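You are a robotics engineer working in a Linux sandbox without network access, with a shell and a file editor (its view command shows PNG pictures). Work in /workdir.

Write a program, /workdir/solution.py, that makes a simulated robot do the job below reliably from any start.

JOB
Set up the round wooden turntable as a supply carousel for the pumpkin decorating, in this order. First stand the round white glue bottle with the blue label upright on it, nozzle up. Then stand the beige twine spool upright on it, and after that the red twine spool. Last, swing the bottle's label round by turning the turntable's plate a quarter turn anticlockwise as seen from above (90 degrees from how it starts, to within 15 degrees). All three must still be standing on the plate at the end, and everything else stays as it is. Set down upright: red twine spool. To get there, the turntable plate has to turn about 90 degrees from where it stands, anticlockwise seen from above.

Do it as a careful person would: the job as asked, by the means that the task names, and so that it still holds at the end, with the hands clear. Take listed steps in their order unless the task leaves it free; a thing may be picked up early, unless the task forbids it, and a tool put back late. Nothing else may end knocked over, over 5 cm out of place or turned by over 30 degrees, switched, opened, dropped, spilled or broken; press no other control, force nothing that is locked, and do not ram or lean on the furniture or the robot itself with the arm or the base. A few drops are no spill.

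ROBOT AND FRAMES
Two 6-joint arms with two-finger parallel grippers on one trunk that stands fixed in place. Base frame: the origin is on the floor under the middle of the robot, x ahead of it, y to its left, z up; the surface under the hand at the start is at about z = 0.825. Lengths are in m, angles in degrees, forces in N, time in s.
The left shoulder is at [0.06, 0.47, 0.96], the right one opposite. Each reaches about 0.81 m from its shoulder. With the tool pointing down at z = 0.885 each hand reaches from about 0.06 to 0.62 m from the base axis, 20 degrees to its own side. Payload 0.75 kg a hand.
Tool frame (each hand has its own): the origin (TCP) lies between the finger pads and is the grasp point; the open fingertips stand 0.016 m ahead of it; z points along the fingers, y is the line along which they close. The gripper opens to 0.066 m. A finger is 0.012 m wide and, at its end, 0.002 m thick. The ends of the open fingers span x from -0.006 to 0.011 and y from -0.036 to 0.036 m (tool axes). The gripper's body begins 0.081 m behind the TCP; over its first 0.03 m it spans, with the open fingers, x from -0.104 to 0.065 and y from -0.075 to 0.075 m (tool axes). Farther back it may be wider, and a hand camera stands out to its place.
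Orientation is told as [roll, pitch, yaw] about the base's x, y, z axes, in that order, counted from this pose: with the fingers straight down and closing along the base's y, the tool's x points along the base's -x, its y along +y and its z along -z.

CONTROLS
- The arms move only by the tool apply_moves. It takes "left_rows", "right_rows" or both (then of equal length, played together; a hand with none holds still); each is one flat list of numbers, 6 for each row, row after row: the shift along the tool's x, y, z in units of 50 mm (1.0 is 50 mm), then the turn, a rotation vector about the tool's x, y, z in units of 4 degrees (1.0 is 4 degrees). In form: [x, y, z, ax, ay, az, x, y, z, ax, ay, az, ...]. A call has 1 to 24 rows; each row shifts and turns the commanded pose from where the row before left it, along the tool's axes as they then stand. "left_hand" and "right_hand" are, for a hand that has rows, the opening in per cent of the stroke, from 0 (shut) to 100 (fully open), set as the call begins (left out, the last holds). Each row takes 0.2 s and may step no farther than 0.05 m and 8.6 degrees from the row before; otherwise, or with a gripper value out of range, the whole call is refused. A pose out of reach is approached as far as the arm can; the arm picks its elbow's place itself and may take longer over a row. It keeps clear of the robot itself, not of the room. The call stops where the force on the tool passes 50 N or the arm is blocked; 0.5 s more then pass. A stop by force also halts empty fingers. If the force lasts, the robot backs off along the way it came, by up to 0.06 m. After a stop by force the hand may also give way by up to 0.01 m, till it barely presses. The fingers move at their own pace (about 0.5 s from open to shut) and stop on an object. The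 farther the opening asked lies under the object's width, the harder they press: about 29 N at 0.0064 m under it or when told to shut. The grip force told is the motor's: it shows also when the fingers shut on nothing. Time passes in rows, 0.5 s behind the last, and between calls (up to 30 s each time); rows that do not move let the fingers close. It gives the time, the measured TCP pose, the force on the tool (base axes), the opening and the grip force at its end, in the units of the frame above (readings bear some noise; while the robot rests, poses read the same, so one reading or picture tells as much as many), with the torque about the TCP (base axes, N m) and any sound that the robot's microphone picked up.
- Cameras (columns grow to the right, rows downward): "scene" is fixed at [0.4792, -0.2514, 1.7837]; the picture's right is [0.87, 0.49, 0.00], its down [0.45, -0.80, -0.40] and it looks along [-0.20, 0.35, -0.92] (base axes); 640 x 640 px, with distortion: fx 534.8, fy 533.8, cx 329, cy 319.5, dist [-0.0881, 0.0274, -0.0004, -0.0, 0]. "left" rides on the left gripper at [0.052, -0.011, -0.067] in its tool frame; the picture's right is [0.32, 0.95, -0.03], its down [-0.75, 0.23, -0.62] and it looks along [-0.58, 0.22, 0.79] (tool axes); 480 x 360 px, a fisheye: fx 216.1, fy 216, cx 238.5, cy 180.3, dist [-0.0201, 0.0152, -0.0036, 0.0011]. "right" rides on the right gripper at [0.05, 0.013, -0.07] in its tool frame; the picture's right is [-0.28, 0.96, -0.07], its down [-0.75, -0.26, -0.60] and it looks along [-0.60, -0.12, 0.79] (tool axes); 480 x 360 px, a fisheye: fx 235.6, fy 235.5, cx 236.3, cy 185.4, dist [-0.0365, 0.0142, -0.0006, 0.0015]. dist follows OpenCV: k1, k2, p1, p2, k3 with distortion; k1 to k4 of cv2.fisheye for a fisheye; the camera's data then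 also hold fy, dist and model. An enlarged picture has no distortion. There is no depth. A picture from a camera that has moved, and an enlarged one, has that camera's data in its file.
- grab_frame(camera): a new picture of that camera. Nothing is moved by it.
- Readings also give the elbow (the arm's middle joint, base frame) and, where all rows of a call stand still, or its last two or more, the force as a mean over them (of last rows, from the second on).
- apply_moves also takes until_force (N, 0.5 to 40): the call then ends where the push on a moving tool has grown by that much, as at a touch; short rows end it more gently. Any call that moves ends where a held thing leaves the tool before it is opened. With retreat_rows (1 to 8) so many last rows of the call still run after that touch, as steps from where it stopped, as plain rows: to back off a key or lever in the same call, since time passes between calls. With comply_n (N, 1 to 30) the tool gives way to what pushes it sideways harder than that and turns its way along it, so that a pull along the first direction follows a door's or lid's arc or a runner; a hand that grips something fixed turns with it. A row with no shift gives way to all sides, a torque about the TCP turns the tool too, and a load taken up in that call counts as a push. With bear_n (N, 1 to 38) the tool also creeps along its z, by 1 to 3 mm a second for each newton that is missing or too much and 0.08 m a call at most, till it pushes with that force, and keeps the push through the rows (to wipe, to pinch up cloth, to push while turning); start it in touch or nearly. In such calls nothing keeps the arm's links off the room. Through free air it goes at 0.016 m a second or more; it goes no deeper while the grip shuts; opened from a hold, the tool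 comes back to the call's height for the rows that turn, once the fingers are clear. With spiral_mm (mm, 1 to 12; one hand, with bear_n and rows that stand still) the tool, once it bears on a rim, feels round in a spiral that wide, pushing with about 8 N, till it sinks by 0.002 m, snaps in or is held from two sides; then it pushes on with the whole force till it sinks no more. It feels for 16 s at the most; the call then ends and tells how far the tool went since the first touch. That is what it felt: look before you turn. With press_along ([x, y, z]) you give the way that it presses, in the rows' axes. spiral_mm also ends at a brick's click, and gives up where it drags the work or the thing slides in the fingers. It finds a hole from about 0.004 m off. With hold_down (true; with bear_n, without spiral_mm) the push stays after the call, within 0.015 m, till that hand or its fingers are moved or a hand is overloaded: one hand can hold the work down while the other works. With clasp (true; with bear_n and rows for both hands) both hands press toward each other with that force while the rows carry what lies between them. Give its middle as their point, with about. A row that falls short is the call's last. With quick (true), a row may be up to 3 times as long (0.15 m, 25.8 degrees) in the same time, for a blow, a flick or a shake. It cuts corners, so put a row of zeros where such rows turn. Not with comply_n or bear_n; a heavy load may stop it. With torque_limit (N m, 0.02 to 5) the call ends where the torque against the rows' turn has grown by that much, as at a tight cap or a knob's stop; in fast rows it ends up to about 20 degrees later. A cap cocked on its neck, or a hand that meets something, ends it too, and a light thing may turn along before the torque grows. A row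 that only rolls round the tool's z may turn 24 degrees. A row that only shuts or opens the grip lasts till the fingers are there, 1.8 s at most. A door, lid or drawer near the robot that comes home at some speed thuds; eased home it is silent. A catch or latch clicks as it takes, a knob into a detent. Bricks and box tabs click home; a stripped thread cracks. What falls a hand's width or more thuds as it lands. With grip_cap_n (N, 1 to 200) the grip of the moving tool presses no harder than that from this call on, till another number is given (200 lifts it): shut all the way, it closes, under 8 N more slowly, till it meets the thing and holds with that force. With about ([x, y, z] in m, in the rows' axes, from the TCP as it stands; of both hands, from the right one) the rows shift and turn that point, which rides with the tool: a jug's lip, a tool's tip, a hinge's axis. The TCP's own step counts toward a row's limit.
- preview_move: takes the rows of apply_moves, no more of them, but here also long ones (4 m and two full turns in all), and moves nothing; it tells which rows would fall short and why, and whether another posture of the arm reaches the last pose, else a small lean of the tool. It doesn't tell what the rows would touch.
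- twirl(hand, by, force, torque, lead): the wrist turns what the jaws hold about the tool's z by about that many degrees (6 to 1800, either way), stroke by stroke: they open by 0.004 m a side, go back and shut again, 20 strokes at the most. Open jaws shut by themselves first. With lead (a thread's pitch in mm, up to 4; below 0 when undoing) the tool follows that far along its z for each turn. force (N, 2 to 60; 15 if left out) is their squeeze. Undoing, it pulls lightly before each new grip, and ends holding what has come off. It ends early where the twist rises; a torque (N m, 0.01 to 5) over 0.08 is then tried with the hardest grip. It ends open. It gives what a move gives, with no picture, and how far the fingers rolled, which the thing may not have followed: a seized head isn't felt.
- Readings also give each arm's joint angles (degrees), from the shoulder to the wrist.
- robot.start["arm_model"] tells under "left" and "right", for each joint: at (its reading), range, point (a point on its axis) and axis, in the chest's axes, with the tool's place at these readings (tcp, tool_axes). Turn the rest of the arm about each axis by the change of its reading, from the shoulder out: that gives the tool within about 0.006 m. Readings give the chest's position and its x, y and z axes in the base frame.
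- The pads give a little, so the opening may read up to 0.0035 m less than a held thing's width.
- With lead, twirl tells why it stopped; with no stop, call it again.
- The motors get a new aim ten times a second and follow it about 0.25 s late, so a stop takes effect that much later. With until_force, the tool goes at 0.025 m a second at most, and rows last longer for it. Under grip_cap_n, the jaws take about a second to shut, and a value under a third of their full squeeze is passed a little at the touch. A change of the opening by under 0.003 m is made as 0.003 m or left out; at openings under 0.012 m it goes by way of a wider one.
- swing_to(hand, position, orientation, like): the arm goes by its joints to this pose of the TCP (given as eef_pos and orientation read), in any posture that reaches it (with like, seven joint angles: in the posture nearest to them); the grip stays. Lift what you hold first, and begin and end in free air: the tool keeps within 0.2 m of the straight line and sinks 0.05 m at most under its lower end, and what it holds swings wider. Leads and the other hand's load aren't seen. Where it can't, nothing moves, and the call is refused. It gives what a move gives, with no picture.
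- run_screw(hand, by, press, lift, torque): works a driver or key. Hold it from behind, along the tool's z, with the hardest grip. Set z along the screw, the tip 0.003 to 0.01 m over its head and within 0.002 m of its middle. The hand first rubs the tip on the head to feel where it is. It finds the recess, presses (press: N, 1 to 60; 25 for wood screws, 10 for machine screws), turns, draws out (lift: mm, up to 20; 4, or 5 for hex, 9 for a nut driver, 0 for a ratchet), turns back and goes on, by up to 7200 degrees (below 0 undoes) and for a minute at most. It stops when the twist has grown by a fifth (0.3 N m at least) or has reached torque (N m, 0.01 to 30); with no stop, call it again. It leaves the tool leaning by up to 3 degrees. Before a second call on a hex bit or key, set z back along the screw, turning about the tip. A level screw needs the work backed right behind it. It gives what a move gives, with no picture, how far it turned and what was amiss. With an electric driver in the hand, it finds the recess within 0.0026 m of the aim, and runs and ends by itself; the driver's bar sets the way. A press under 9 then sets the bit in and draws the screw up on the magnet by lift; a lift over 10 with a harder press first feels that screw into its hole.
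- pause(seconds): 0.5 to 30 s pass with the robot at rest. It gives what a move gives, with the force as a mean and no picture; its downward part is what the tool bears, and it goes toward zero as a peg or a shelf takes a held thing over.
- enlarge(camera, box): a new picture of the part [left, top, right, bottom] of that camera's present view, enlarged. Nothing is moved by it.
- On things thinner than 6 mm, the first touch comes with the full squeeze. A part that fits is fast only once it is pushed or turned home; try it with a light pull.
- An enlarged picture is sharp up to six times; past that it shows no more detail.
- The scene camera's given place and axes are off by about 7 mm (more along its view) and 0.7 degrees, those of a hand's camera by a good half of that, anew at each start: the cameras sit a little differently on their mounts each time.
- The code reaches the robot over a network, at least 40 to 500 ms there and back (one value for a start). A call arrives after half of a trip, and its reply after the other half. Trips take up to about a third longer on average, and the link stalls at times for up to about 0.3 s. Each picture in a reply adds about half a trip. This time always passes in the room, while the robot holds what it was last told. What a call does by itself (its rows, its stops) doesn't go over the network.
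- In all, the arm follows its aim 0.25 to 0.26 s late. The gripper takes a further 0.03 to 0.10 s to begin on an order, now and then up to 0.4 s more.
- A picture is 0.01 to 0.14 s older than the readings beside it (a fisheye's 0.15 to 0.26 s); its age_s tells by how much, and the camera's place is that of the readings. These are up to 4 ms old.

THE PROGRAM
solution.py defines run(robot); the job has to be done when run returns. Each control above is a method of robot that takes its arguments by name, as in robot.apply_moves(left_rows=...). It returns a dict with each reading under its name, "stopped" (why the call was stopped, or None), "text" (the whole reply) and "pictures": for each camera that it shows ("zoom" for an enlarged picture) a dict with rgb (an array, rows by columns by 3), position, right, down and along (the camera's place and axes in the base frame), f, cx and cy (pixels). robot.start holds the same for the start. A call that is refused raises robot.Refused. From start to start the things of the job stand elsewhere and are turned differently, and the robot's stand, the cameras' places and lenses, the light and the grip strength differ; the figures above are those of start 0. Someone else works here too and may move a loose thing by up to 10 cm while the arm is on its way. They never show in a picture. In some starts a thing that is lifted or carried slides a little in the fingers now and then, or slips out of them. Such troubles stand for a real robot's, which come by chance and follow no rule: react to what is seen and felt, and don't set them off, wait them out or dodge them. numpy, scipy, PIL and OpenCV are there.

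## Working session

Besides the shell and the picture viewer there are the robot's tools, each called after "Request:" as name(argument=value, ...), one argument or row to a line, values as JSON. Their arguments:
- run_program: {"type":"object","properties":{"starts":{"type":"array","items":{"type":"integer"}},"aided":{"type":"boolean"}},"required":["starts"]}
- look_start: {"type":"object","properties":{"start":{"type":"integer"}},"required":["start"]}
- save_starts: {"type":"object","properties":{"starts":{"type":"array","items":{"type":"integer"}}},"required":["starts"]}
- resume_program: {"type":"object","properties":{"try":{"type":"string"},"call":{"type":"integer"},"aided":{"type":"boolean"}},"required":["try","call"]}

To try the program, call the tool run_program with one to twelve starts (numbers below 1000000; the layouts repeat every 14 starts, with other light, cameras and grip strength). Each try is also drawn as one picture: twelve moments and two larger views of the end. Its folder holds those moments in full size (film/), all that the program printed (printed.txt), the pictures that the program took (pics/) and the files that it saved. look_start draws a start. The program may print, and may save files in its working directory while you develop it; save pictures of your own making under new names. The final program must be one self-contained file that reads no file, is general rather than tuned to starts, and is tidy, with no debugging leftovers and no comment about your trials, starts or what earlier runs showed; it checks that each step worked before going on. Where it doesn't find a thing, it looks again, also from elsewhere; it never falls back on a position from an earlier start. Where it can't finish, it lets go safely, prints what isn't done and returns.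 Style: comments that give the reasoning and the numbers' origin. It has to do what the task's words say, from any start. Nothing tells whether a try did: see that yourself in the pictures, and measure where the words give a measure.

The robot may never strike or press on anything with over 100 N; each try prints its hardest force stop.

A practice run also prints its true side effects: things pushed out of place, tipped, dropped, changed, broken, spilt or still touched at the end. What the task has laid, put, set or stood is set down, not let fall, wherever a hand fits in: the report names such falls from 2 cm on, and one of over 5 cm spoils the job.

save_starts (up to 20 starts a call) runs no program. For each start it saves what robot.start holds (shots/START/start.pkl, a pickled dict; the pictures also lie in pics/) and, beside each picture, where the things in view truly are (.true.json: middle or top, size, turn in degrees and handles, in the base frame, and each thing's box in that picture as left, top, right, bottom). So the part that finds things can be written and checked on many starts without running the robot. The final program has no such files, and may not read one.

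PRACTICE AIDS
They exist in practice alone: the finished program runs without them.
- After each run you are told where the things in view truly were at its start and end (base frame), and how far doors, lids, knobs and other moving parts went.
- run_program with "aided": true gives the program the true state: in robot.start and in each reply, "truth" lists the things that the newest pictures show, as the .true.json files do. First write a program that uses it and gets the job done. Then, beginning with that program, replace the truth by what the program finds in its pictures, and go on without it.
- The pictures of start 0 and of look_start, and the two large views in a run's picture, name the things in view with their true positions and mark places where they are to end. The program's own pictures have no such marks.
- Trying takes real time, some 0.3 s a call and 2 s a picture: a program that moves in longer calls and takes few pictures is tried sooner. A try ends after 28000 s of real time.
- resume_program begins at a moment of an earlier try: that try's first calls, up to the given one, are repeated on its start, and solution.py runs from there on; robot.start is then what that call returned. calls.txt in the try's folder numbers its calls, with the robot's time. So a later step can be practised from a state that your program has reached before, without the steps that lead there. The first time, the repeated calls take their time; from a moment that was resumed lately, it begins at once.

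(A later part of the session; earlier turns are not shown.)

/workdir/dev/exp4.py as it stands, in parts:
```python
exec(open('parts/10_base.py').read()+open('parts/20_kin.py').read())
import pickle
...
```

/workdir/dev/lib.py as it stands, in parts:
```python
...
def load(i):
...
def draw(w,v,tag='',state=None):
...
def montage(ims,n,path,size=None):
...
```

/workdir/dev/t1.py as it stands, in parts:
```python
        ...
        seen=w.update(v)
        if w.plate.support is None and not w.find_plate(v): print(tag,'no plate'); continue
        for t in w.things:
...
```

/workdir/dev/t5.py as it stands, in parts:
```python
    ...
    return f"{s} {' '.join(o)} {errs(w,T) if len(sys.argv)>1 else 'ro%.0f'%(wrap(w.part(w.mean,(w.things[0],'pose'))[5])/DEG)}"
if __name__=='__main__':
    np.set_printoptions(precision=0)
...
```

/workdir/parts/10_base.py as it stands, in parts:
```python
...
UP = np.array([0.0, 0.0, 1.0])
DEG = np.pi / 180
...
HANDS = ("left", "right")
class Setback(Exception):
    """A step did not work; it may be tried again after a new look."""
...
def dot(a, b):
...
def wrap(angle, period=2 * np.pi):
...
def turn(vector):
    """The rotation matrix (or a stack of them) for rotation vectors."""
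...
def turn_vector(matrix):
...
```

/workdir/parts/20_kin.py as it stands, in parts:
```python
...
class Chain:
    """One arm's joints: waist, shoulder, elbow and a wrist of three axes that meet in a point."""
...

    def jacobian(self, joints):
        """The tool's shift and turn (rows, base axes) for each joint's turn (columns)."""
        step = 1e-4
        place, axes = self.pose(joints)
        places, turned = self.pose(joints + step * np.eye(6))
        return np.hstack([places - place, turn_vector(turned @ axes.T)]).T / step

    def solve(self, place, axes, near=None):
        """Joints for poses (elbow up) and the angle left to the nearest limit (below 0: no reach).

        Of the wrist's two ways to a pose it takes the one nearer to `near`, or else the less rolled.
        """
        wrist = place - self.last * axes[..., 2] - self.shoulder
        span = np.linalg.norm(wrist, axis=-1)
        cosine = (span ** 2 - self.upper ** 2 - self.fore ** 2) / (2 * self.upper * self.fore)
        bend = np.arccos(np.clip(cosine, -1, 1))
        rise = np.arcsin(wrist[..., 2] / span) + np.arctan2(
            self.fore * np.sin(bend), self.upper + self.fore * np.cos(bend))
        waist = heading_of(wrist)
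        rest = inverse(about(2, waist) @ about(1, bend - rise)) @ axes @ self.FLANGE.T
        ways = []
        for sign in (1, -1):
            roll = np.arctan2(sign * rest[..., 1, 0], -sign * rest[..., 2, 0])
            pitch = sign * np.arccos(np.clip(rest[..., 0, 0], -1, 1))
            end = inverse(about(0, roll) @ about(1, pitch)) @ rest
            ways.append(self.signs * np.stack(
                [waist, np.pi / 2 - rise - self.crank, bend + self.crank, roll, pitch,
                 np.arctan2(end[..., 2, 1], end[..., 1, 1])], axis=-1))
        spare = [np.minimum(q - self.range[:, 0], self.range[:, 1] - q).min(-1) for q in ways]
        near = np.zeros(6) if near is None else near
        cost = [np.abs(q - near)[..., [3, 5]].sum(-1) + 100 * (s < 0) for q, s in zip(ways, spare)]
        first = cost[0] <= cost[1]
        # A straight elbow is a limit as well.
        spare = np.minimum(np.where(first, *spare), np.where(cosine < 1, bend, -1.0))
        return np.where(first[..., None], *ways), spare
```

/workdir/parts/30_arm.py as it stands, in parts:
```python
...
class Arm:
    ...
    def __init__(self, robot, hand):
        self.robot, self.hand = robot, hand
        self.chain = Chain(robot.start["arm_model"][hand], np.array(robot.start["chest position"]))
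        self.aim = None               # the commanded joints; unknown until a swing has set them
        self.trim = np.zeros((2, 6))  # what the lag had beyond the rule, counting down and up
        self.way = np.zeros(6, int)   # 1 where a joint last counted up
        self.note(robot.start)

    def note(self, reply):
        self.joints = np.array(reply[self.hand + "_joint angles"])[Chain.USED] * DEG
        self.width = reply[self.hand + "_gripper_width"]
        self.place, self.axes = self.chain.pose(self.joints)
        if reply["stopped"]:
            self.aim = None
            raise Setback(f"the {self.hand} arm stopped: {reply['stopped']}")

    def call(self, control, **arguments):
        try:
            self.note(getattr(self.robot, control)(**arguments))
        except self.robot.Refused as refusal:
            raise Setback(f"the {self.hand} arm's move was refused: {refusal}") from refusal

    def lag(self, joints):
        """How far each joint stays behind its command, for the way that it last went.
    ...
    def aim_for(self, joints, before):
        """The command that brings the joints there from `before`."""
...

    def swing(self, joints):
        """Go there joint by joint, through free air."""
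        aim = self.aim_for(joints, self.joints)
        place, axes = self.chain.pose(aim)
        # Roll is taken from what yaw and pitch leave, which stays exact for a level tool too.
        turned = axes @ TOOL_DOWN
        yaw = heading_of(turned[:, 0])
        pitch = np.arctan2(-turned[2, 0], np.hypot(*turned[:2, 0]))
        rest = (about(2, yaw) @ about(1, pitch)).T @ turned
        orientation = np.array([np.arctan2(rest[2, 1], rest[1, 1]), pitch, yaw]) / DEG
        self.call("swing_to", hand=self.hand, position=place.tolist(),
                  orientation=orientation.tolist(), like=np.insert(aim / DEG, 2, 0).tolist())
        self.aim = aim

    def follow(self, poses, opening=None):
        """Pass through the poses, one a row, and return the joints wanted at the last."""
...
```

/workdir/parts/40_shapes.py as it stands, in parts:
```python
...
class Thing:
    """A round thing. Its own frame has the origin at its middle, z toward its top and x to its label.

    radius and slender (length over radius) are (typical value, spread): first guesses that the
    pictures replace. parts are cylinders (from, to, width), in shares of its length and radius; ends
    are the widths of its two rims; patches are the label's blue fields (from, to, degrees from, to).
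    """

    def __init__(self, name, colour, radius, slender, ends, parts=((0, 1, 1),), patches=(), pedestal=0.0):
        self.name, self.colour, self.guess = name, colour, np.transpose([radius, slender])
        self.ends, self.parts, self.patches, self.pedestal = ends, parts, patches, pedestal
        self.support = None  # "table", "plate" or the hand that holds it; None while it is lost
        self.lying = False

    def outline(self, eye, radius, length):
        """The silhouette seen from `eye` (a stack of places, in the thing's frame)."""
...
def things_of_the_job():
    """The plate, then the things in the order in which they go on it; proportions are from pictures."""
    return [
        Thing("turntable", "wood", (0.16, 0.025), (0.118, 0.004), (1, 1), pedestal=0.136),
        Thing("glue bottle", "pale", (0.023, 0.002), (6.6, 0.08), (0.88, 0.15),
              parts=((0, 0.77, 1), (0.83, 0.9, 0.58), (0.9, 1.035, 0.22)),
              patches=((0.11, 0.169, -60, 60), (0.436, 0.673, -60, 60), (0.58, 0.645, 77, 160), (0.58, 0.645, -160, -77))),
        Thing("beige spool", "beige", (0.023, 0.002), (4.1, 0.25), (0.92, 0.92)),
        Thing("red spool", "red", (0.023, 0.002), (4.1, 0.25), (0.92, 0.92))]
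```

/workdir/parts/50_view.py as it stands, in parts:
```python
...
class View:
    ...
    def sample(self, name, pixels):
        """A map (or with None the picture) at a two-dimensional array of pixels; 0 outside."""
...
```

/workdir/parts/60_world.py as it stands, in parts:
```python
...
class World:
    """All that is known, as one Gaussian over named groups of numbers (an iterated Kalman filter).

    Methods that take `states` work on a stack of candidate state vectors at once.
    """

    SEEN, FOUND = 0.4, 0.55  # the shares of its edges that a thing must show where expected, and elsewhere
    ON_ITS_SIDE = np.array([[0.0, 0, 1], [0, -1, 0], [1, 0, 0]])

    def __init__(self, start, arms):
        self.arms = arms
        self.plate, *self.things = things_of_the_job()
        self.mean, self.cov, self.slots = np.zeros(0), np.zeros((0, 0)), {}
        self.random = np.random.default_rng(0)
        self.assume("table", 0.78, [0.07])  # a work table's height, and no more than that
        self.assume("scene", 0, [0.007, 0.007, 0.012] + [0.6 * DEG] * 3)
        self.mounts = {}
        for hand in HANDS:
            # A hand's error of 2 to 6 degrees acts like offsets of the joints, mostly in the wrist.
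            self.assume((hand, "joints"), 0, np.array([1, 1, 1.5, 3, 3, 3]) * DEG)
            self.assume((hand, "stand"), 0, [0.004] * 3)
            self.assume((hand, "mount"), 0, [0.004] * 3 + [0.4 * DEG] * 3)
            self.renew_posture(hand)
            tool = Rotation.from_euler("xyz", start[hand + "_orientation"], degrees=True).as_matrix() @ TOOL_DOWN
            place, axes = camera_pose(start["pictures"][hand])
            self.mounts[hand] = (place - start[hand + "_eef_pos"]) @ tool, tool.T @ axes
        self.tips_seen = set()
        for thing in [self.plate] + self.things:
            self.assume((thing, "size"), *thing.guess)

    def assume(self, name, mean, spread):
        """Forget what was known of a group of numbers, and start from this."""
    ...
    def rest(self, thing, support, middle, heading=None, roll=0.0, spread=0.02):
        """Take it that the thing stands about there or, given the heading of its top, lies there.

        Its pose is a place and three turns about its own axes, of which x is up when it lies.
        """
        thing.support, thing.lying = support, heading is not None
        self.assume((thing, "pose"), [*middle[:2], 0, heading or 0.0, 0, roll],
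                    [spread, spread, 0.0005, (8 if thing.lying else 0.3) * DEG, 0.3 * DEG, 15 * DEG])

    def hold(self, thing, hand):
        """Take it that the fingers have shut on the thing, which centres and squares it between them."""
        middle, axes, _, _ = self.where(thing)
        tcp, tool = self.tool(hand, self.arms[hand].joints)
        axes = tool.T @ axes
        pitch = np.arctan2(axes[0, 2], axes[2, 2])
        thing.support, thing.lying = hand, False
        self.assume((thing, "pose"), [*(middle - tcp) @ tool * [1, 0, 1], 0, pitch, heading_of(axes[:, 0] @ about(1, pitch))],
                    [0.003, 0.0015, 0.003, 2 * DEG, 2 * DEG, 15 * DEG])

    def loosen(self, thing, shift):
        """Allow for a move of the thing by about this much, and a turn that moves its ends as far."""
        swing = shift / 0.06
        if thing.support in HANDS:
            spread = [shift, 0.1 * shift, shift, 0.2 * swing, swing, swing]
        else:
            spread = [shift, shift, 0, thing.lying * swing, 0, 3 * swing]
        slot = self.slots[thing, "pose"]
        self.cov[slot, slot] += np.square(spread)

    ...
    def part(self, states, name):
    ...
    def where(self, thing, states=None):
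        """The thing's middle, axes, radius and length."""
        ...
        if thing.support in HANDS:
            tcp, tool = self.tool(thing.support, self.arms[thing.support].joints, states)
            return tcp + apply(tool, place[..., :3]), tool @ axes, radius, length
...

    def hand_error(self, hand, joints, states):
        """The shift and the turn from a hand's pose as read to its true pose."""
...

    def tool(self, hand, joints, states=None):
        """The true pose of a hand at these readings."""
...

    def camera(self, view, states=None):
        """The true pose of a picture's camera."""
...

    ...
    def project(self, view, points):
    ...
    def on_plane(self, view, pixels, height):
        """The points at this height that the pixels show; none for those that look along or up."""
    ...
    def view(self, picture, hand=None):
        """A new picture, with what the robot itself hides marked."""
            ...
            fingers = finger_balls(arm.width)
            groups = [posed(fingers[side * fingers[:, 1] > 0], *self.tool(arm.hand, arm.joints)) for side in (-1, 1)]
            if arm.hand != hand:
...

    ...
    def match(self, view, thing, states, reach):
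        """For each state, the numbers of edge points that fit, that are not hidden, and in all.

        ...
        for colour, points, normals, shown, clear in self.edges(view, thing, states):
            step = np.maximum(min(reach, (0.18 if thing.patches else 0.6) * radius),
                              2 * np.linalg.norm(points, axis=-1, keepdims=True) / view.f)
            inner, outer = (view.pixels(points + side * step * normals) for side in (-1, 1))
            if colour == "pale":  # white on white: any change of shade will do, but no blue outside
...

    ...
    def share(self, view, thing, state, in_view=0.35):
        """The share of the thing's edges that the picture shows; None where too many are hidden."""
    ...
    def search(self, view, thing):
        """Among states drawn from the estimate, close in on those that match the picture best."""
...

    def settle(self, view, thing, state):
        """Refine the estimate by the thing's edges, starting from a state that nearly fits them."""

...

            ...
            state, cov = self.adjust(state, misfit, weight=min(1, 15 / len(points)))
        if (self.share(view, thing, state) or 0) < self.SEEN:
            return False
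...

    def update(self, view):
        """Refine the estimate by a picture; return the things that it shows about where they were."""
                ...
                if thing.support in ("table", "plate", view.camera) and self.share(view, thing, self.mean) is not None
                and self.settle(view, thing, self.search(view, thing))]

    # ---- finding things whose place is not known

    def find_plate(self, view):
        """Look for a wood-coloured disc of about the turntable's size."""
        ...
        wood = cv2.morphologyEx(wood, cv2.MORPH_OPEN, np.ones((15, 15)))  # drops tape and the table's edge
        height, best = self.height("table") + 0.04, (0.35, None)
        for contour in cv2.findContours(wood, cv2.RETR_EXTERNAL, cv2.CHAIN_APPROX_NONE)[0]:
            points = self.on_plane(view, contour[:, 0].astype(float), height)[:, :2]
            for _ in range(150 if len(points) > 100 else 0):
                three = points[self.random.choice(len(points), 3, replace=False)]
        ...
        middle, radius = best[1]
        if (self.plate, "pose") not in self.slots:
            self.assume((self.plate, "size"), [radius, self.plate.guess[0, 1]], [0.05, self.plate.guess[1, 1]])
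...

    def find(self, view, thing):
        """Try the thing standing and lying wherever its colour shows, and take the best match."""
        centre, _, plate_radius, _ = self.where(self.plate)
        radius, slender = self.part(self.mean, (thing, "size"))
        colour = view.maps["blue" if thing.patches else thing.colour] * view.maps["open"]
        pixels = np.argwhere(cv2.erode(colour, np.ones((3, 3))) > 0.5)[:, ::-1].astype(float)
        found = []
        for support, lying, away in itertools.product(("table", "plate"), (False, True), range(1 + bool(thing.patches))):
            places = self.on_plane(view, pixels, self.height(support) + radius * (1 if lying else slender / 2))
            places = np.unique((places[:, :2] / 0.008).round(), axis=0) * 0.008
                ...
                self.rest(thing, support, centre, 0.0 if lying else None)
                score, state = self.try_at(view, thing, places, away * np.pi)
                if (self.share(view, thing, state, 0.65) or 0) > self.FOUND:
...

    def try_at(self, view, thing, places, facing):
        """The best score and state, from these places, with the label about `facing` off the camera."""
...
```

View /workdir/v/a.png

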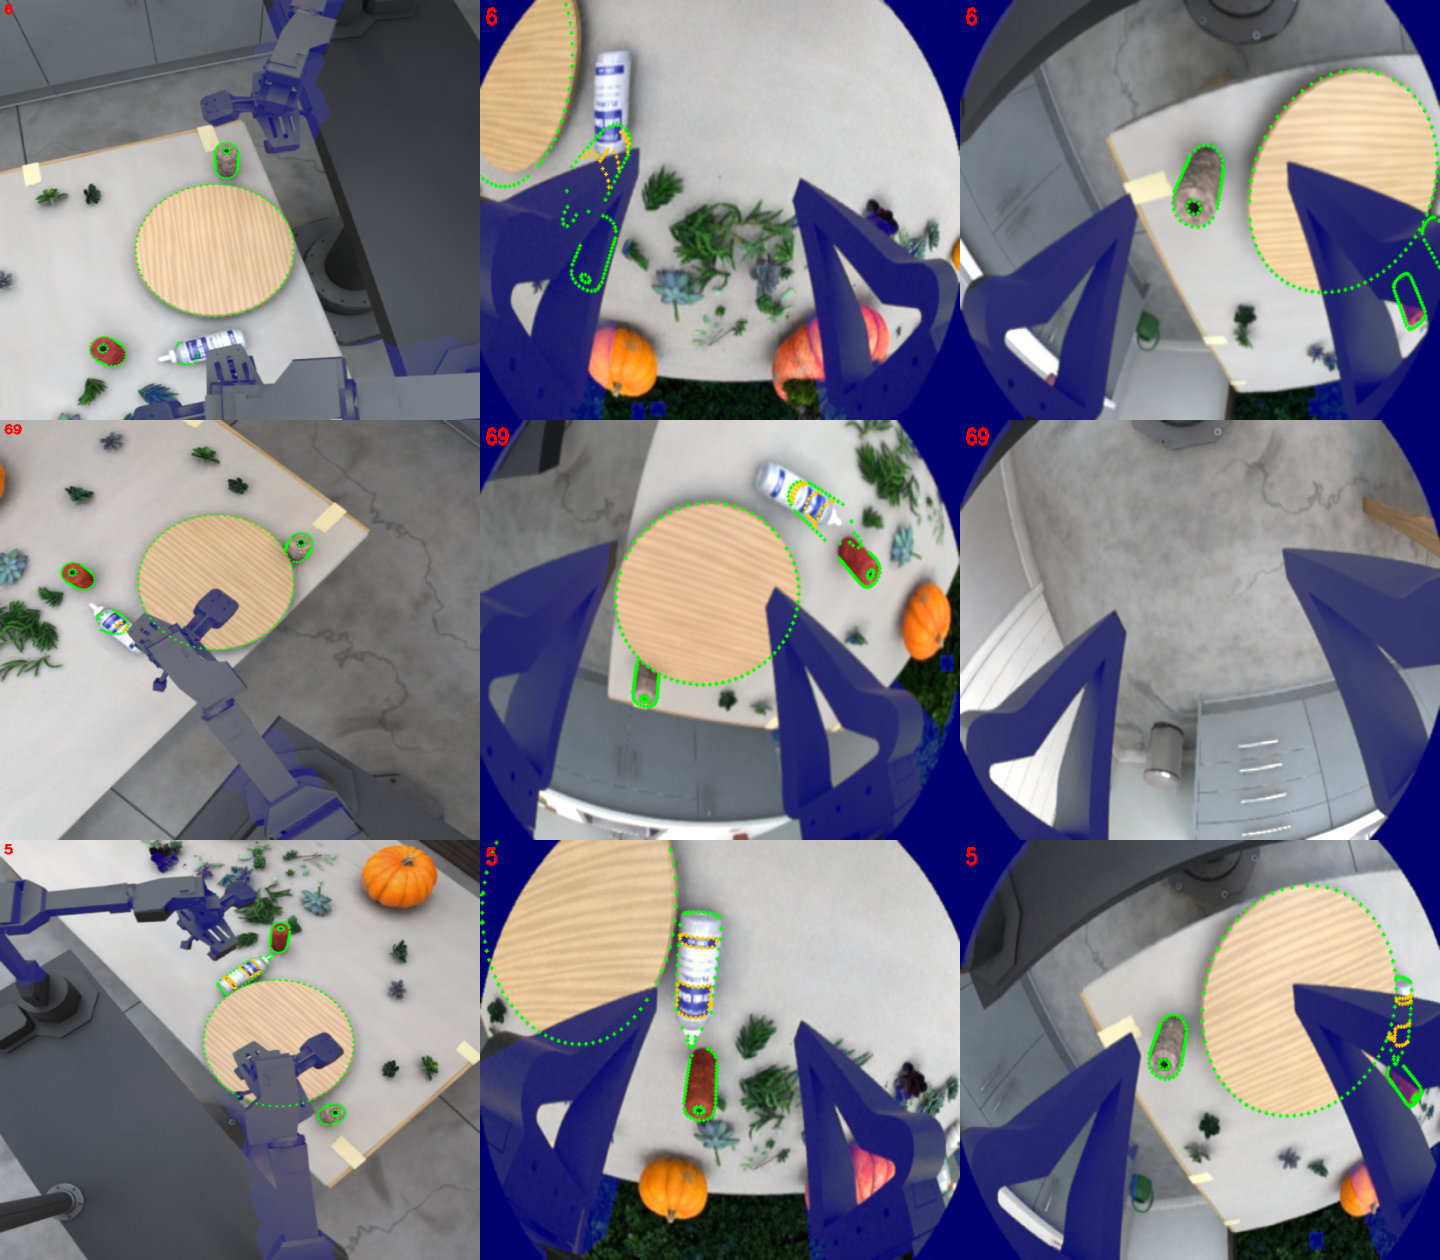

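```bash
cd /workdir && cp -r parts dev/parts_v1 && python3 - <<'EOF'
def sub(a,b,new):
    global s
    i=s.index(a); j=s.index(b,i) if b else len(s); s=s[:i]+new+s[j:]
p='parts/20_kin.py'; s=open(p).read()
sub('    def jacobian','    def solve','')
s=s.replace('def solve(self, place, axes, near=None):','def solve(self, place, axes, near, offsets=0.0):').replace('''Of the wrist's two ways to a pose it takes the one nearer to `near`, or else the less rolled.''','''Of the wrist's two ways to a pose it takes the one nearer to `near`. `offsets` is what the
        joints truly have beyond their readings.''')
s=s.replace("end[..., 1, 1])], axis=-1))","end[..., 1, 1])], axis=-1) - offsets)").replace("        near = np.zeros(6) if near is None else near\n","")
sub("        # A straight elbow","        return np.where(first[","""        # A straight elbow is a limit as well: 1 cm of stretch that is left counts as 0.1 rad.
        spare = np.minimum(np.where(first, *spare), (self.upper + self.fore - 0.002 - span) / 0.1)
""")
open(p,'w').write(s)

p='parts/30_arm.py'; s=open(p).read()
sub("        self.aim = None               #","    def call(self",'''        self.trim = np.zeros((2, 6))  # what the lag had beyond the rule, counting down and up
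        self.way = np.zeros(6, int)   # 1 where a joint last counted up
        self.note(robot.start)
        self.aim = self.joints        # the commanded joints; only a guess until they are anchored
        self.anchored = False

    def note(self, reply):
        self.joints = np.array(reply[self.hand + "_joint angles"])[Chain.USED] * DEG
        self.width = reply[self.hand + "_gripper_width"]
        if reply["stopped"]:
            self.aim, self.anchored = self.joints + self.lag(self.joints), False
            raise Setback(f"the {self.hand} arm stopped: {reply['stopped']}")

''')
sub("    def swing(self","        place, axes = self.chain.pose(aim)",'''    def anchor(self):
        """Rows count from the last command, which no reading tells; a swing on the spot sets it."""
        aim = self.joints + self.lag(self.joints)
''')
sub("        self.aim = aim\n\n    def follow",None,'''        self.aim, self.anchored = aim, True

    def follow(self, path):
        """Pass through these joint angles, one set a row."""
        before, aim, rows = self.joints, self.aim, []
        for joints in path:
            last, aim, before = aim, self.aim_for(joints, before), joints
            # A joint that reverses makes the command jump, which may take more than one row.
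            steps = [self.chain.pose(last)]
            steps += between(steps[0], self.chain.pose(aim), 0.045, 8 * DEG)
            rows += [[*((p1 - p0) @ a0 / self.ROW_SHIFT), *(turn_vector(a0.T @ a1) / self.ROW_TURN)]
                     for (p0, a0), (p1, a1) in zip(steps, steps[1:])]
        for first in range(0, len(rows), 24):
            self.call("apply_moves", **{self.hand + "_rows": np.ravel(rows[first:first + 24]).tolist()})
        self.aim = aim

    def set_fingers(self, percent):
        """Move the fingers only; three still rows cover their 0.5 s stroke and a late start."""
        self.call("apply_moves", **{self.hand + "_rows": [0] * 18, self.hand + "_hand": percent})


def between(start, end, shift, angle):
    """Poses on the straight way after `start` up to `end`, at most this shift and angle apart."""
    (p0, a0), (p1, a1) = start, end
    whole = turn_vector(a1 @ a0.T)
    count = int(max(np.linalg.norm(p1 - p0) / shift, np.linalg.norm(whole) / angle)) + 1
    return [(p0 + s * (p1 - p0), turn(s * whole) @ a0) for s in np.arange(1, count + 1) / count]


''')
open(p,'w').write(s)

p='parts/60_world.py'; s=open(p).read()
sub("    def hand_error","    def camera(self",'''    def tool(self, hand, joints=None, states=None):
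        """The true pose of a hand, now or at these readings."""
        arm, states = self.arms[hand], self.mean if states is None else states
        offsets, stand, posture = (self.part(states, (hand, name)) for name in ("joints", "stand", "posture"))
        place, axes = arm.chain.pose((arm.joints if joints is None else joints) + offsets)
        return place + stand + posture[..., :3], turn(posture[..., 3:]) @ axes

    def joints_for(self, hand, place, axes, near):
        """The readings at which a hand is truly at these poses, and the reach that is to spare."""
        offsets, stand, posture = (self.part(self.mean, (hand, name)) for name in ("joints", "stand", "posture"))
        return self.arms[hand].chain.solve(place - stand - posture[:3], turn(-posture[3:]) @ axes, near, offsets)

''')
s=s.replace("self.tool(hand, self.arms[hand].joints)","self.tool(hand)").replace("self.tool(thing.support, self.arms[thing.support].joints, states)","self.tool(thing.support, states=states)").replace("self.tool(arm.hand, arm.joints)","self.tool(arm.hand)")
s=s.replace('''*thing.guess)
''','''*thing.guess)
            self.assume((thing, "pose"), 0, [1.0] * 6)
''')
s=s.replace("0.3 * DEG, 15 * DEG])","0.3 * DEG, thing.roll_spread])").replace("2 * DEG, 15 * DEG])","2 * DEG, thing.roll_spread])").replace("0.2 * swing, swing, swing]","0.2 * swing, swing, 4 * swing * thing.roll_spread]").replace("0, 3 * swing]","0, 8 * swing * thing.roll_spread]")
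sub('        if (self.plate, "pose") not in','    def find(self','''        if self.plate.support is None:
            self.assume((self.plate, "size"), [radius, self.plate.guess[0, 1]], [0.05, self.plate.guess[1, 1]])
        self.rest(self.plate, "table", middle)
        return self.settle(view, self.plate, self.mean, self.FOUND)

''')
s=s.replace('''    def find(self, view, thing):
        """Try''','''    def find_supply(self, view, thing):
        """Try''').replace('''    def find_plate(self''','''    def find(self, view, thing):
        """Look for the thing all over the picture; where it is not found, the estimate stays as it was."""
        kept = self.mean.copy(), self.cov.copy(), thing.support, thing.lying
        found = self.find_plate(view) if thing is self.plate else self.plate.support and self.find_supply(view, thing)
        if not found:
            self.mean, self.cov, thing.support, thing.lying = kept
        return found

    def find_plate(self''')
sub("                score, state = self.try_at","    def try_at",'''                found.append((*self.try_at(view, thing, places, away * np.pi), support, lying))
        if not found:
            return False
        _, state, support, lying = max(found, key=lambda match: match[0])
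        pose = self.part(state, (thing, "pose"))
        self.rest(thing, support, pose, pose[3] if lying else None, pose[5])
        return self.share(view, thing, state, in_view=0.65) is not None and self.settle(view, thing, state, self.FOUND)

''')
s=s.replace("def settle(self, view, thing, state):","def settle(self, view, thing, state, least):").replace("or 0) < self.SEEN:","or 0) < least:").replace("self.search(view, thing))]","self.search(view, thing), self.SEEN)]").replace("SEEN, FOUND = 0.4, 0.55","SEEN, FOUND = 0.5, 0.62")
s=s.replace('''    # ---- finding things''','''    def grain(self, view):
        """The heading of the plate's straight grain (known but for half turns), if the picture shows it."""
        middle, _, radius, thickness = self.where(self.plate)
        steps = np.linspace(-1, 1, 200)  # about 1.5 mm apart; the stripes are about 10 mm apart
        flat = np.stack(np.meshgrid(steps, steps, [0]), axis=-1)[:, :, 0]
        pixels = self.project(view, middle + thickness / 2 * UP + radius * flat)
        bare = (dot(flat, flat) < 1) & (view.sample("wood", pixels) * view.sample("open", pixels) > 0.5)
        bare = cv2.erode(np.uint8(bare), np.ones((15, 15)), borderValue=0) > 0
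        if bare.mean() < 0.12:
            return None
        shade = np.log(view.sample(None, pixels)[..., 2] + 0.05)  # blue is the last to be washed out
        stripes = cv2.GaussianBlur(shade, (0, 0), 1.0) - cv2.GaussianBlur(shade, (0, 0), 2.5)
        slopes = (cv2.Scharr(stripes, -1, 1, 0) + 1j * cv2.Scharr(stripes, -1, 0, 1))[bare]
        # Squaring makes opposite slopes agree; capping keeps a shadow's edge from outvoting the stripes.
        votes = slopes ** 2 / (np.abs(slopes) ** 2 + np.median(np.abs(slopes)) ** 2 + 1e-12)
        return np.angle(-votes.sum()) / 2 if np.abs(votes.sum()) > 0.5 * np.abs(votes).sum() else None

    # ---- finding things''')
open(p,'w').write(s)
p='parts/40_shapes.py'; s=open(p).read()
s=s.replace('''        self.lying = False
''','''        self.lying = False
        self.roll_spread = (15 if patches else 0.1) * DEG  # only a label makes the roll matter
''')
open(p,'w').write(s)
for p in('dev/t5.py','dev/t1.py'):
    s=open(p).read(); open(p,'w').write(s.replace("w.find_plate(v)","w.find(v,w.plate)"))
EOF
cat > dev/t8.py <<'EOF'
from lib import *
from multiprocessing import Pool
cv2.setNumThreads(1)
def one(s):
    st,T,w=load(s); o=[]
    for cam in ('scene','left','right'):
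        v=w.view(st['pictures'][cam],cam if cam in HANDS else None)
        if w.update(v) or (not w.plate.support and w.find(v,w.plate)):
            g=w.grain(v); o.append('none' if g is None else '%.1f'%(wrap(g-T['turntable']['yaw']*DEG,np.pi)/DEG))
        else: o.append('-')
    return f"{s}: {' '.join(o)}"
if __name__=='__main__': print(' | '.join(Pool(2).map(one,sorted(map(int,os.listdir('shots'))))))
EOF
OMP_NUM_THREADS=1 python3 dev/t8.py;  OMP_NUM_THREADS=1 python3 dev/t5.py | grep -E '!!|ro-?[0-9]{2,}|noplate'
```

```text
0: -4.0 0.6 -2.4 | 1: -4.3 -5.7 -2.9 | 2: - -4.4 -5.1 | 3: -2.8 -0.8 0.7 | 4: -3.3 0.9 -5.8 | 5: -3.3 -5.8 -3.2 | 6: -4.4 -4.9 -4.2 | 7: -3.6 -4.5 - | 8: -3.7 -4.6 -1.4 | 9: -3.5 -5.2 -7.4 | 10: -3.1 -4.5 -6.5 | 11: -4.4 -6.2 -4.5 | 12: -3.4 -8.1 -5.1 | 13: -3.7 -3.5 - | 14: -3.8 -1.5 -2.3 | 15: -4.3 -3.9 -4.4 | 16: - -4.4 -5.4 | 17: -3.5 0.2 -0.4 | 18: -2.4 0.8 -4.4 | 19: -4.0 -4.2 -0.6 | 20: -4.4 -4.4 -4.2 | 21: -3.6 -3.5 -3.4 | 22: -3.3 -5.4 -0.7 | 23: -4.5 -4.4 -8.7 | 24: -3.4 -6.1 - | 25: -4.8 -5.4 -5.6 | 26: - -8.2 -6.3 | 27: -4.3 -2.2 - | 28: -3.8 0.3 -2.4 | 29: - -4.4 -5.0 | 30: -4.1 none -4.4 | 31: - -1.0 0.3 | 32: -3.5 0.9 -4.3 | 33: -3.8 -6.7 -1.3 | 34: -4.4 -5.9 -3.7 | 35: -3.4 -4.4 -2.6 | 36: -3.7 -5.6 0.4 | 37: -3.6 -4.7 -8.6 | 38: -3.1 -4.9 -8.0 | 39: -4.3 -4.6 -5.2 | 40: -3.8 -7.1 -4.5 | 41: -3.6 -3.7 - | 42: - - -0.8 | 43: -3.4 -5.4 -2.9 | 44: - -5.7 none | 45: -3.5 0.2 0.2 | 46: -3.5 0.7 - | 47: -4.1 -4.0 -2.1 | 48: -5.1 -4.8 -4.3 | 49: -3.4 -4.4 -2.9 | 50: -3.7 -4.7 -0.7 | 51: - -5.5 -6.1 | 52: -3.2 -3.7 -6.9 | 53: -4.5 -5.5 -6.7 | 54: -3.9 -7.3 -4.2 | 55: - -2.3 - | 69: - -2.5 - | 83: -4.4 -2.8 - | 97: - -2.9 - | 111: -4.0 -3.0 -
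2 noplate r0.97 [] [t] ro0
16 noplate r0.99 [] [t] ro0
26 noplate r0.98 [] [t] ro0
29 noplate r0.99 [] g0.77 b0.71 [t] ro7
31 noplate g0.87 b0.85 r0.92 [] [tgb] ro1
42 noplate noplate b0.87 [] ro0
44 noplate r0.92 [] [t] ro0
51 noplate g0.89 r0.96 [] b0.96 [t] ro9
55 noplate g0.96 b0.80 r0.99 [] [] ro-1
69 noplate g0.94 b0.89 r0.96 [] [] ro-1
97 noplate g0.83 b0.80 r0.96 [] [] ro1
```

```bash
cd /workdir && cat > dev/t9.py <<'EOF'
from lib import *
World.FOUND=.1; ims=[]
for s,cam in ((16,'scene'),(29,'scene'),(42,'left'),(51,'scene')):
    st,T,w=load(s); v=w.view(st['pictures'][cam],cam if cam in HANDS else None); w.find(v,w.plate); print(w.share(v,w.plate,w.mean),w.part(w.mean,(w.plate,'size'))*1000)
    c=np.int32(w.project(v,w.where(w.plate)[0])); sl=(slice(max(c[1]-130,0),max(c[1]-130,0)+260),slice(max(c[0]-130,0),max(c[0]-130,0)+260))
    ims.append(np.vstack([draw(w,v)[sl],np.uint8(v.maps['wood'][sl][...,None]*[255,255,255])]))
montage(ims,4,'v/a.png',(370,740))
EOF
python3 dev/t9.py
```

```text
0.6031701992981497 [155.4 118. ]
0.5166617738537078 [179.1 118. ]
0.32838230524577433 [138.9 118. ]
0.4704406167385007 [148.2 118. ]
```

View /workdir/v/a.png

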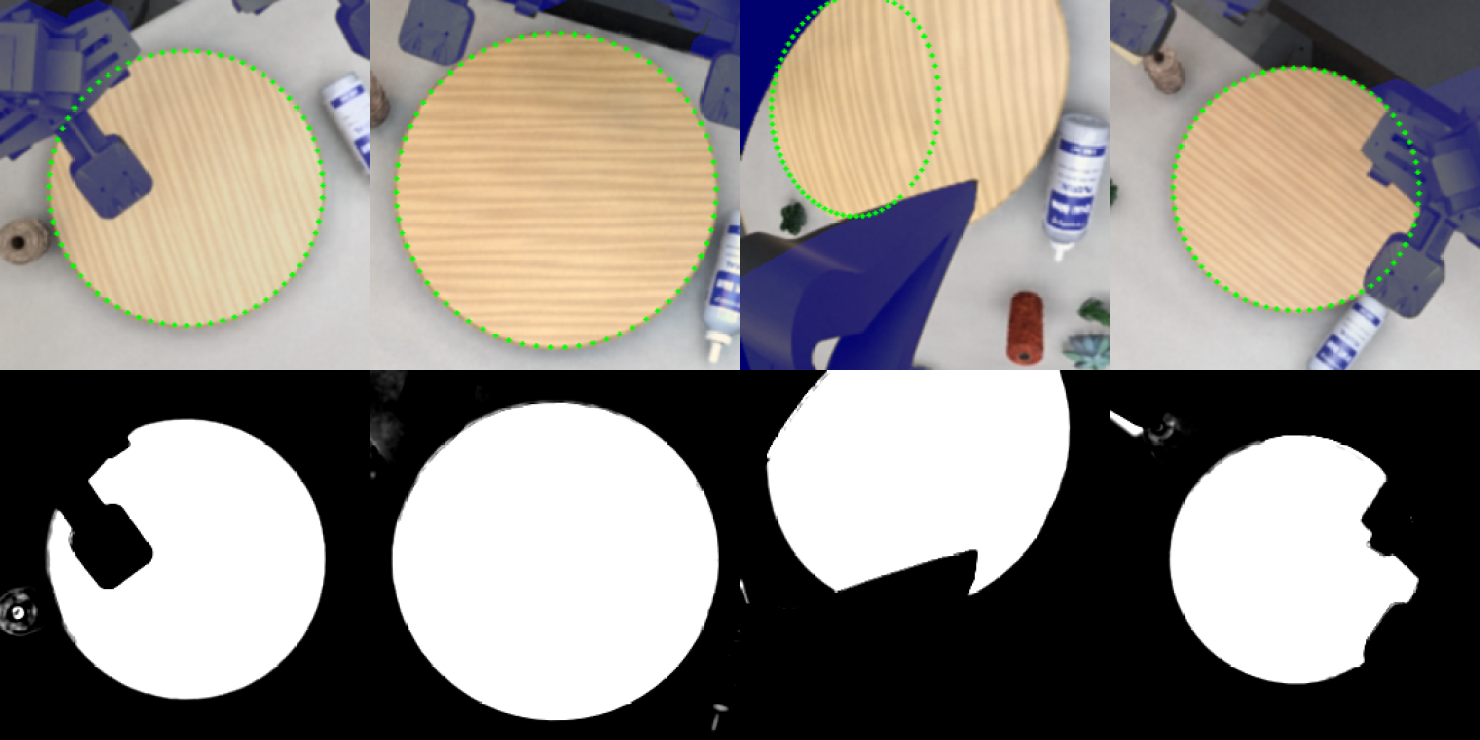

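```bash
cd /workdir && python3 - <<'EOF'
p='parts/60_world.py'; s=open(p).read()
s=s.replace('''            step = np.maximum(min(reach, (0.18 if thing.patches else 0.6) * radius),
                              2 * np.linalg.norm(points, axis=-1, keepdims=True) / view.f)
''','''            # Colours bleed by some pixels; the marks and the nozzle are too narrow for a long step.
            blur, widest = {"wood": (4, 1), "beige": (2.5, 0.6), "red": (2.5, 0.6)}.get(colour, (2, 0.18))
            step = np.maximum(min(reach, widest * radius), blur * np.linalg.norm(points, axis=-1, keepdims=True) / view.f)
''')
s=s.replace('''            points = self.on_plane(view, contour[:, 0].astype(float), height)[:, :2]
''','''            pixels = contour[inner[contour[..., 1], contour[..., 0]] > 0].astype(float)
            points = self.on_plane(view, pixels, height)[:, :2]
''').replace('''        height, best = self.height("table") + 0.04, (0.35, None)
''','''        inner = cv2.erode(view.maps["open"], np.ones((9, 9)), borderValue=0)
        height, best = self.height("table") + 0.04, (0.3, None)
''')
open(p,'w').write(s)
EOF
OMP_NUM_THREADS=1 python3 dev/t5.py | paste - - - ; for s in 2 9 46; do python3 dev/t1.py $s | cut -c1-200 | awk 'NR<=9||NR%4==0'; done
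```

```text
0 b0.89 r1.00 [] g0.74 [tr] [tgb] ro-1	1 b0.95 r1.00 [] g0.85 [tbr] [tb] ro4	2 noplate r1.00 [] [t] ro0
3 g0.87 b1.00 r1.00 [] [tgbr] [tgb] ro1	4 g0.82 b0.99 r1.00 [] [tgbr] [tgb] ro-0	5 g0.81 b0.95 r1.00 [] [tgr] [tb] ro2
6 b1.00 r0.99 [] g0.89 [t] [tb] ro-6	7 g0.82 b1.00 r1.00 [] [tgr] [gb] ro5	8 g0.82 b0.95 r1.00 [] [tgbr] [tgb] ro0
9 g0.81 b0.87 r1.00 [] [tgbr] [tb] ro3	10 g0.82 b0.93 r1.00 [] [tgr] [tgb] ro3	11 g0.92 b0.92 r1.00 [] [tgbr] [tb] ro2
12 g0.87 b0.76 r1.00 [] [tgr] [tg] ro1	13 b0.78 r1.00 [] g0.93 [tbr] [] ro1	14 g0.84 r1.00 [] [tgr] b1.00 [tg] ro1
15 g0.80 b1.00 r1.00 [] [tgr] [tgb] ro3	16 g0.85 b0.89 r1.00 [] [tgr] [tgb] ro2	17 g0.87 b0.95 r1.00 [] [tgbr] [tgb] ro0
18 g0.86 b1.00 r1.00 [] [tgr] [tgb] ro4	19 r1.00 [] g0.92 [tr] b0.89 [tg] ro0	20 g0.86 b1.00 r1.00 [] [tgr] [tgb] ro3
21 g0.80 b0.94 r1.00 [] [tgr] [tgb] ro1	22 g0.81 r1.00 [] b0.89 [tgr] [tgb] ro4	23 g0.85 b0.79 r1.00 [] [tg] [tb] ro-0
24 b0.97 r1.00 [] g0.78 [tr] [b] ro12	25 r1.00 [] [tr] g0.81 b0.87 [t] ro3	26 g0.83 b0.67 r1.00 [] [tgr] [tgb] ro1
27 g0.72 b0.91 r1.00 [] [tgbr] [] ro7	28 b0.92 r1.00 [] g0.87 [tr] [tgb] ro2	29 g0.87 b0.77 r1.00 [] [tgbr] [tgb] ro2
30 g0.79 b0.91 r1.00 [] [tgr] [tb] ro5	31 g0.83 b0.97 r1.00 [] [tgbr] [tgb] ro1	32 g0.90 b1.00 r1.00 [] [tgbr] [tb] ro7
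33 g0.92 b0.88 r1.00 [] [tgbr] [tgb] ro2	34 g0.88 b0.91 r1.00 [] [tg] [tgb] ro-2	35 g0.82 b0.70 r1.00 [] [tgbr] [tgb] ro0
36 b0.88 r1.00 [] g0.90 [tr] [tb] ro3	37 g0.80 b1.00 r1.00 [] [tg] [tgb] ro3	38 g0.84 b1.00 r1.00 [] [tgr] [tb] ro3
39 g0.86 r1.00 [] [tgr] b0.91 [tg] ro2	40 g0.78 b0.81 r1.00 [] [tgr] [t] ro6	41 b0.81 r1.00 [] g0.93 [tbr] [] ro1
42 g0.85 b0.92 r1.00 [] [tgr] [tgb] ro4	43 g0.85 b0.97 r1.00 [] [tgbr] [tgb] ro1	44 g0.86 b0.99 r1.00 [] [tgr] [tgb] ro1
45 g0.87 b1.00 r1.00 [] [tgbr] [tgb] ro2	46 g0.80 b1.00 r1.00 [] [tgbr] [gb] ro3	47 g0.82 b0.99 r1.00 [] [tgr] [tgb] ro3
48 g0.75 b0.96 r1.00 [] [tgbr] [tgb] ro1	49 g0.81 b0.98 r1.00 [] [tgr] [tgb] ro3	50 g0.82 b0.77 r1.00 [] [tgr] [tgb] ro1
51 g0.81 b0.80 r1.00 [] [tgbr] [tb] ro6	52 g0.86 b1.00 r1.00 [] [tgbr] [tb] ro4	53 g0.82 r1.00 [] [tg] b0.93 [tg] ro2
54 g0.79 b0.83 r1.00 [] [tgr] [tgb] ro3	55 b0.71 r1.00 [] g0.96 [tr] [] ro-0	69 b0.72 r1.00 [] g0.94 [tr] [] ro1
83 g0.86 b0.91 r1.00 [] [tg] [] ro6	97 noplate g0.83 b0.80 r1.00 [] [] ro1	111 b0.93 r1.00 [] [tbr] [] ro0
start 2
park no plate
park no plate
start l      1.00/0.6 - - 1.00/1.0 pl[ 16.1 -23.4 -18.2] R1.090 glu LOST bei LOST red[37.2 -3.8]S r1.11 l1.07 1.4
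start r t    1.00/0.8 - - 0.00/0.0 pl[ 18.6 -10.9  -4.9] R1.049 glu LOST bei LOST red[31.   3.1]S r1.08 l1.03 0.4
b10   l tr   0.99/0.2 0.86/1.0 - 1.00/1.0 pl[12.5 -7.9 -0. ] R1.022 glu[ 9.6 -3.7]L r1.01 l1.01 h1 ro3 bei LOST red[13.1 -0.5]S r1.05 l1.00 1.7
b5    l gr   1.00/0.1 0.81/0.8 - 1.00/0.4 pl[10.5 -6.4  2.8] R1.017 glu[ 6.9 -2.9]L r1.01 l1.01 h1 ro2 bei LOST red[9.  0.3]S r1.04 l1.00 0.5
b10up l tgr  1.00/0.2 0.86/1.0 - 1.00/1.0 pl[10.4 -6.4  2.5] R1.018 glu[ 7.  -2.6]L r1.02 l1.01 h1 ro2 bei LOST red[9.4 0.2]S r1.04 l1.00 0.6
r15   l tr   1.00/0.3 0.92/0.3 - 1.00/1.0 pl[ 8.2 -5.   3.7] R1.016 glu[ 5.4 -1.7]L r1.02 l1.01 h1 ro2 bei LOST red[6.8 0.2]S r1.04 l1.00 0.4
r15   l tr   1.00/0.3 0.96/0.3 - 1.00/1.0 pl[ 6.8 -3.9  5.7] R1.012 glu[ 3.9 -1.2]L r1.01 l1.01 h1 ro2 bei LOST red[4.3 0.3]S r1.03 l1.00 0.4
j0.2  r tb   1.00/0.7 0.99/0.1 0.93/1.0 1.00/0.3 pl[ 6.3 -2.5  2.7] R1.011 glu[ 4.2 -0.2]L r1.02 l1.01 h0 ro2 bei[ 4.6 -2.8]S r1.02 l1.00 red[4.6 0.7]S r1.03 l1.00 0.3
c20   r tgr  1.00/0.5 0.77/1.0 0.00/0.0 0.98/0.9 pl[ 5.8 -1.2  2.3] R1.014 glu[4.1 1.3]L r1.02 l1.01 h0 ro2 bei[ 4.7 -2.1]S r1.03 l0.99 red[4.  1.9]S r1.03 l1.00 0.5
start 9
park  s      1.00/1.0 0.81/1.0 0.98/1.0 1.00/1.0 pl[12.3 -1.7  4.3] R1.017 glu[11.4  2.1]L r1.02 l1.01 h1 ro5 bei[15.  -1.6]S r1.07 l1.01 red[13.   4.5]S r1.09 l1.00 1.4
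park  z tgbr 1.00/1.0 0.82/1.0 0.96/1.0 0.99/1.0 pl[11.1 -1.8  6.2] R1.016 glu[10.1  1.5]L r1.02 l1.00 h1 ro4 bei[14.2 -1.6]S r1.06 l1.02 red[11.   4.3]S r1.10 l1.00 0.6
start l tgbr 1.00/0.7 0.92/1.0 0.94/1.0 0.99/1.0 pl[10.8  0.9 -0.2] R1.020 glu[10.5  4.4]L r1.02 l1.01 h1 ro3 bei[14.2  0.3]S r1.06 l1.02 red[12.4  7.1]S r1.09 l0.99 0.7
start r tb   0.97/0.6 0.83/0.2 0.99/1.0 0.00/0.0 pl[ 8.9  0.3 -3.7] R1.025 glu[9.8 3.9]L r1.03 l1.01 h1 ro3 bei[11.  -1.4]S r1.07 l1.02 red[12.4  5.5]S r1.10 l0.99 0.3
surveyl tgbr 1.00/0.6 0.87/0.6 0.92/1.0 1.00/1.0 pl[10.9  0.3  0.7] R1.017 glu[11.2  2. ]L r1.02 l1.00 h1 ro3 bei[12.3  0.2]S r1.06 l1.00 red[12.1  3.2]S r1.08 l0.99 0.6
b15   l tgr  1.00/0.3 0.89/1.0 0.00/0.0 0.99/1.0 pl[12.   0.4 -0.1] R1.018 glu[12.   2.1]L r1.02 l1.01 h1 ro3 bei[13.3  0.2]S r1.06 l1.00 red[13.2  3.3]S r1.07 l0.99 0.5
b10   l tgr  1.00/0.2 0.87/1.0 0.00/0.0 0.98/1.0 pl[12.7  0.5 -0.7] R1.018 glu[12.4  2. ]L r1.02 l1.01 h1 ro3 bei[13.8  0.2]S r1.06 l1.00 red[13.7  3.3]S r1.07 l0.99 0.5
b5    l tgr  1.00/0.2 0.87/0.9 0.00/0.0 0.99/1.0 pl[13.4  0.5 -0.9] R1.017 glu[12.7  1.8]L r1.02 l1.01 h1 ro3 bei[14.5  0.5]S r1.06 l1.00 red[13.9  3.2]S r1.06 l0.99 0.5
b15y  l tgr  1.00/0.3 0.87/1.0 0.00/0.0 1.00/0.5 pl[14.3  0.3 -1. ] R1.017 glu[13.2  1.5]L r1.02 l1.01 h1 ro3 bei[15.4  0.2]S r1.06 l1.00 red[14.7  3. ]S r1.05 l0.99 0.5
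r6    l r    0.00/0.0 0.00/0.0 0.00/0.0 0.92/1.0 pl[15.   0.5  0.4] R1.015 glu[13.8  1.4]L r1.02 l1.01 h1 ro2 bei[15.9  1.1]S r1.06 l0.99 red[14.7  2.7]S r1.05 l0.99 0.1
c13h  l tbr  1.00/0.2 0.00/0.0 0.88/0.5 0.99/1.0 pl[15.   0.5 -0.1] R1.016 glu[13.9  1.3]L r1.02 l1.01 h1 ro1 bei[15.8  0.8]S r1.05 l0.99 red[14.8  2.7]S r1.05 l0.99 0.4
j0.2  r tgbr 1.00/0.7 0.66/0.6 0.95/1.0 0.92/1.0 pl[10.9 -1.5 -1. ] R1.017 glu[11.  -1.3]L r1.02 l1.01 h1 ro2 bei[10.  -1.3]S r1.05 l0.99 red[11.8 -1.7]S r1.05 l0.99 0.6
start 46
park  s      0.97/1.0 0.73/1.0 0.97/1.0 1.00/1.0 pl[  3.9 -14.2  15.2] R0.988 glu[  3.2 -16.4]L r0.99 l0.98 h-1 ro8 bei[  3.1 -10.5]S r1.11 l1.09 red[  0.3 -18.2]S r1.04 l1.01 1.2
park  z tgbr 0.97/1.0 0.78/1.0 1.00/1.0 1.00/1.0 pl[  4.3 -13.1  20.7] R0.984 glu[  3.2 -16.6]L r0.99 l0.98 h-1 ro6 bei[ 3.3 -8.4]S r1.10 l1.06 red[ -0.8 -17.6]S r1.04 l1.00 0.6
start l tgbr 1.00/0.7 0.70/1.0 0.90/0.9 0.93/1.0 pl[ -2.2 -10.5  -0.3] R1.003 glu[-3.8 -9.8]L r1.01 l1.00 h-0 ro5 bei[-2.2 -9.2]S r1.11 l1.01 red[-4.3 -9.9]S r1.06 l0.99 0.6
start r gb   0.08/0.7 0.53/1.0 0.58/1.0 0.00/0.0 pl[ -3.3 -11.5  -1.7] R1.004 glu[ -4.6 -10.8]L r1.01 l1.00 h-0 ro3 bei[ -3.4 -10.6]S r1.10 l1.02 red[ -4.9 -11. ]S r1.06 l0.99 0.6
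surveyl tgr  1.00/0.7 0.80/0.7 0.95/0.1 0.97/1.0 pl[ -3.4 -10.7  -3.3] R1.007 glu[-4.4 -9.7]L r1.01 l1.00 h-0 ro3 bei[ -3.7 -10.4]S r1.10 l1.02 red[-4.3 -9.9]S r1.06 l0.99 0.5
b15   l tgr  1.00/0.3 0.85/1.0 0.00/0.0 0.97/1.0 pl[-4.7 -9.8  0.1] R1.006 glu[-5.8 -9.3]L r1.01 l1.00 h-0 ro3 bei[-4.9 -9.3]S r1.10 l1.01 red[-5.9 -9.3]S r1.06 l0.98 0.5
b10   l gr   1.00/0.1 0.80/1.0 0.00/0.0 0.98/1.0 pl[-4.9 -9.7  0.2] R1.006 glu[-6.1 -9.3]L r1.01 l1.00 h-0 ro3 bei[-5.1 -9.2]S r1.10 l1.01 red[-6.2 -9.2]S r1.06 l0.98 0.3
b5    l gr   1.00/0.1 0.80/1.0 0.00/0.0 0.94/1.0 pl[-5.2 -9.5 -0. ] R1.007 glu[-6.4 -8.8]L r1.01 l1.00 h0 ro2 bei[-5.3 -9.1]S r1.10 l1.01 red[-6.3 -8.6]S r1.06 l0.99 0.4
b15y  l tg   1.00/0.3 0.74/0.9 0.00/0.0 0.00/0.0 pl[-5.9 -9.6  0.8] R1.005 glu[-7.2 -9.9]L r1.01 l1.00 h0 ro2 bei[-6.  -8.8]S r1.10 l1.00 red[-7.5 -9.3]S r1.05 l0.98 0.4
r6    l r    0.86/0.1 0.00/0.0 0.00/0.0 0.92/1.0 pl[-5.4 -8.9  0.2] R1.007 glu[-6.2 -8.9]L r1.01 l1.00 h0 ro2 bei[-5.9 -8.4]S r1.10 l1.00 red[-6.4 -8.8]S r1.05 l0.99 0.2
c13h  l tb   1.00/0.4 0.00/0.0 0.89/0.8 0.00/0.0 pl[-7.2 -6.4 -1. ] R1.010 glu[-7.4 -5.8]L r1.02 l1.00 h-0 ro2 bei[-8.2 -6.7]S r1.08 l1.01 red[-7.2 -6.2]S r1.05 l0.99 0.3
j0.2  r tb   0.55/0.7 0.82/0.2 0.70/1.0 0.00/0.0 pl[-3.2 -5.1 -2.5] R1.010 glu[-4.5 -4.3]L r1.02 l1.00 h0 ro2 bei[-3.1 -5.2]S r1.07 l1.00 red[-4.3 -3.8]S r1.05 l0.99 0.3
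```

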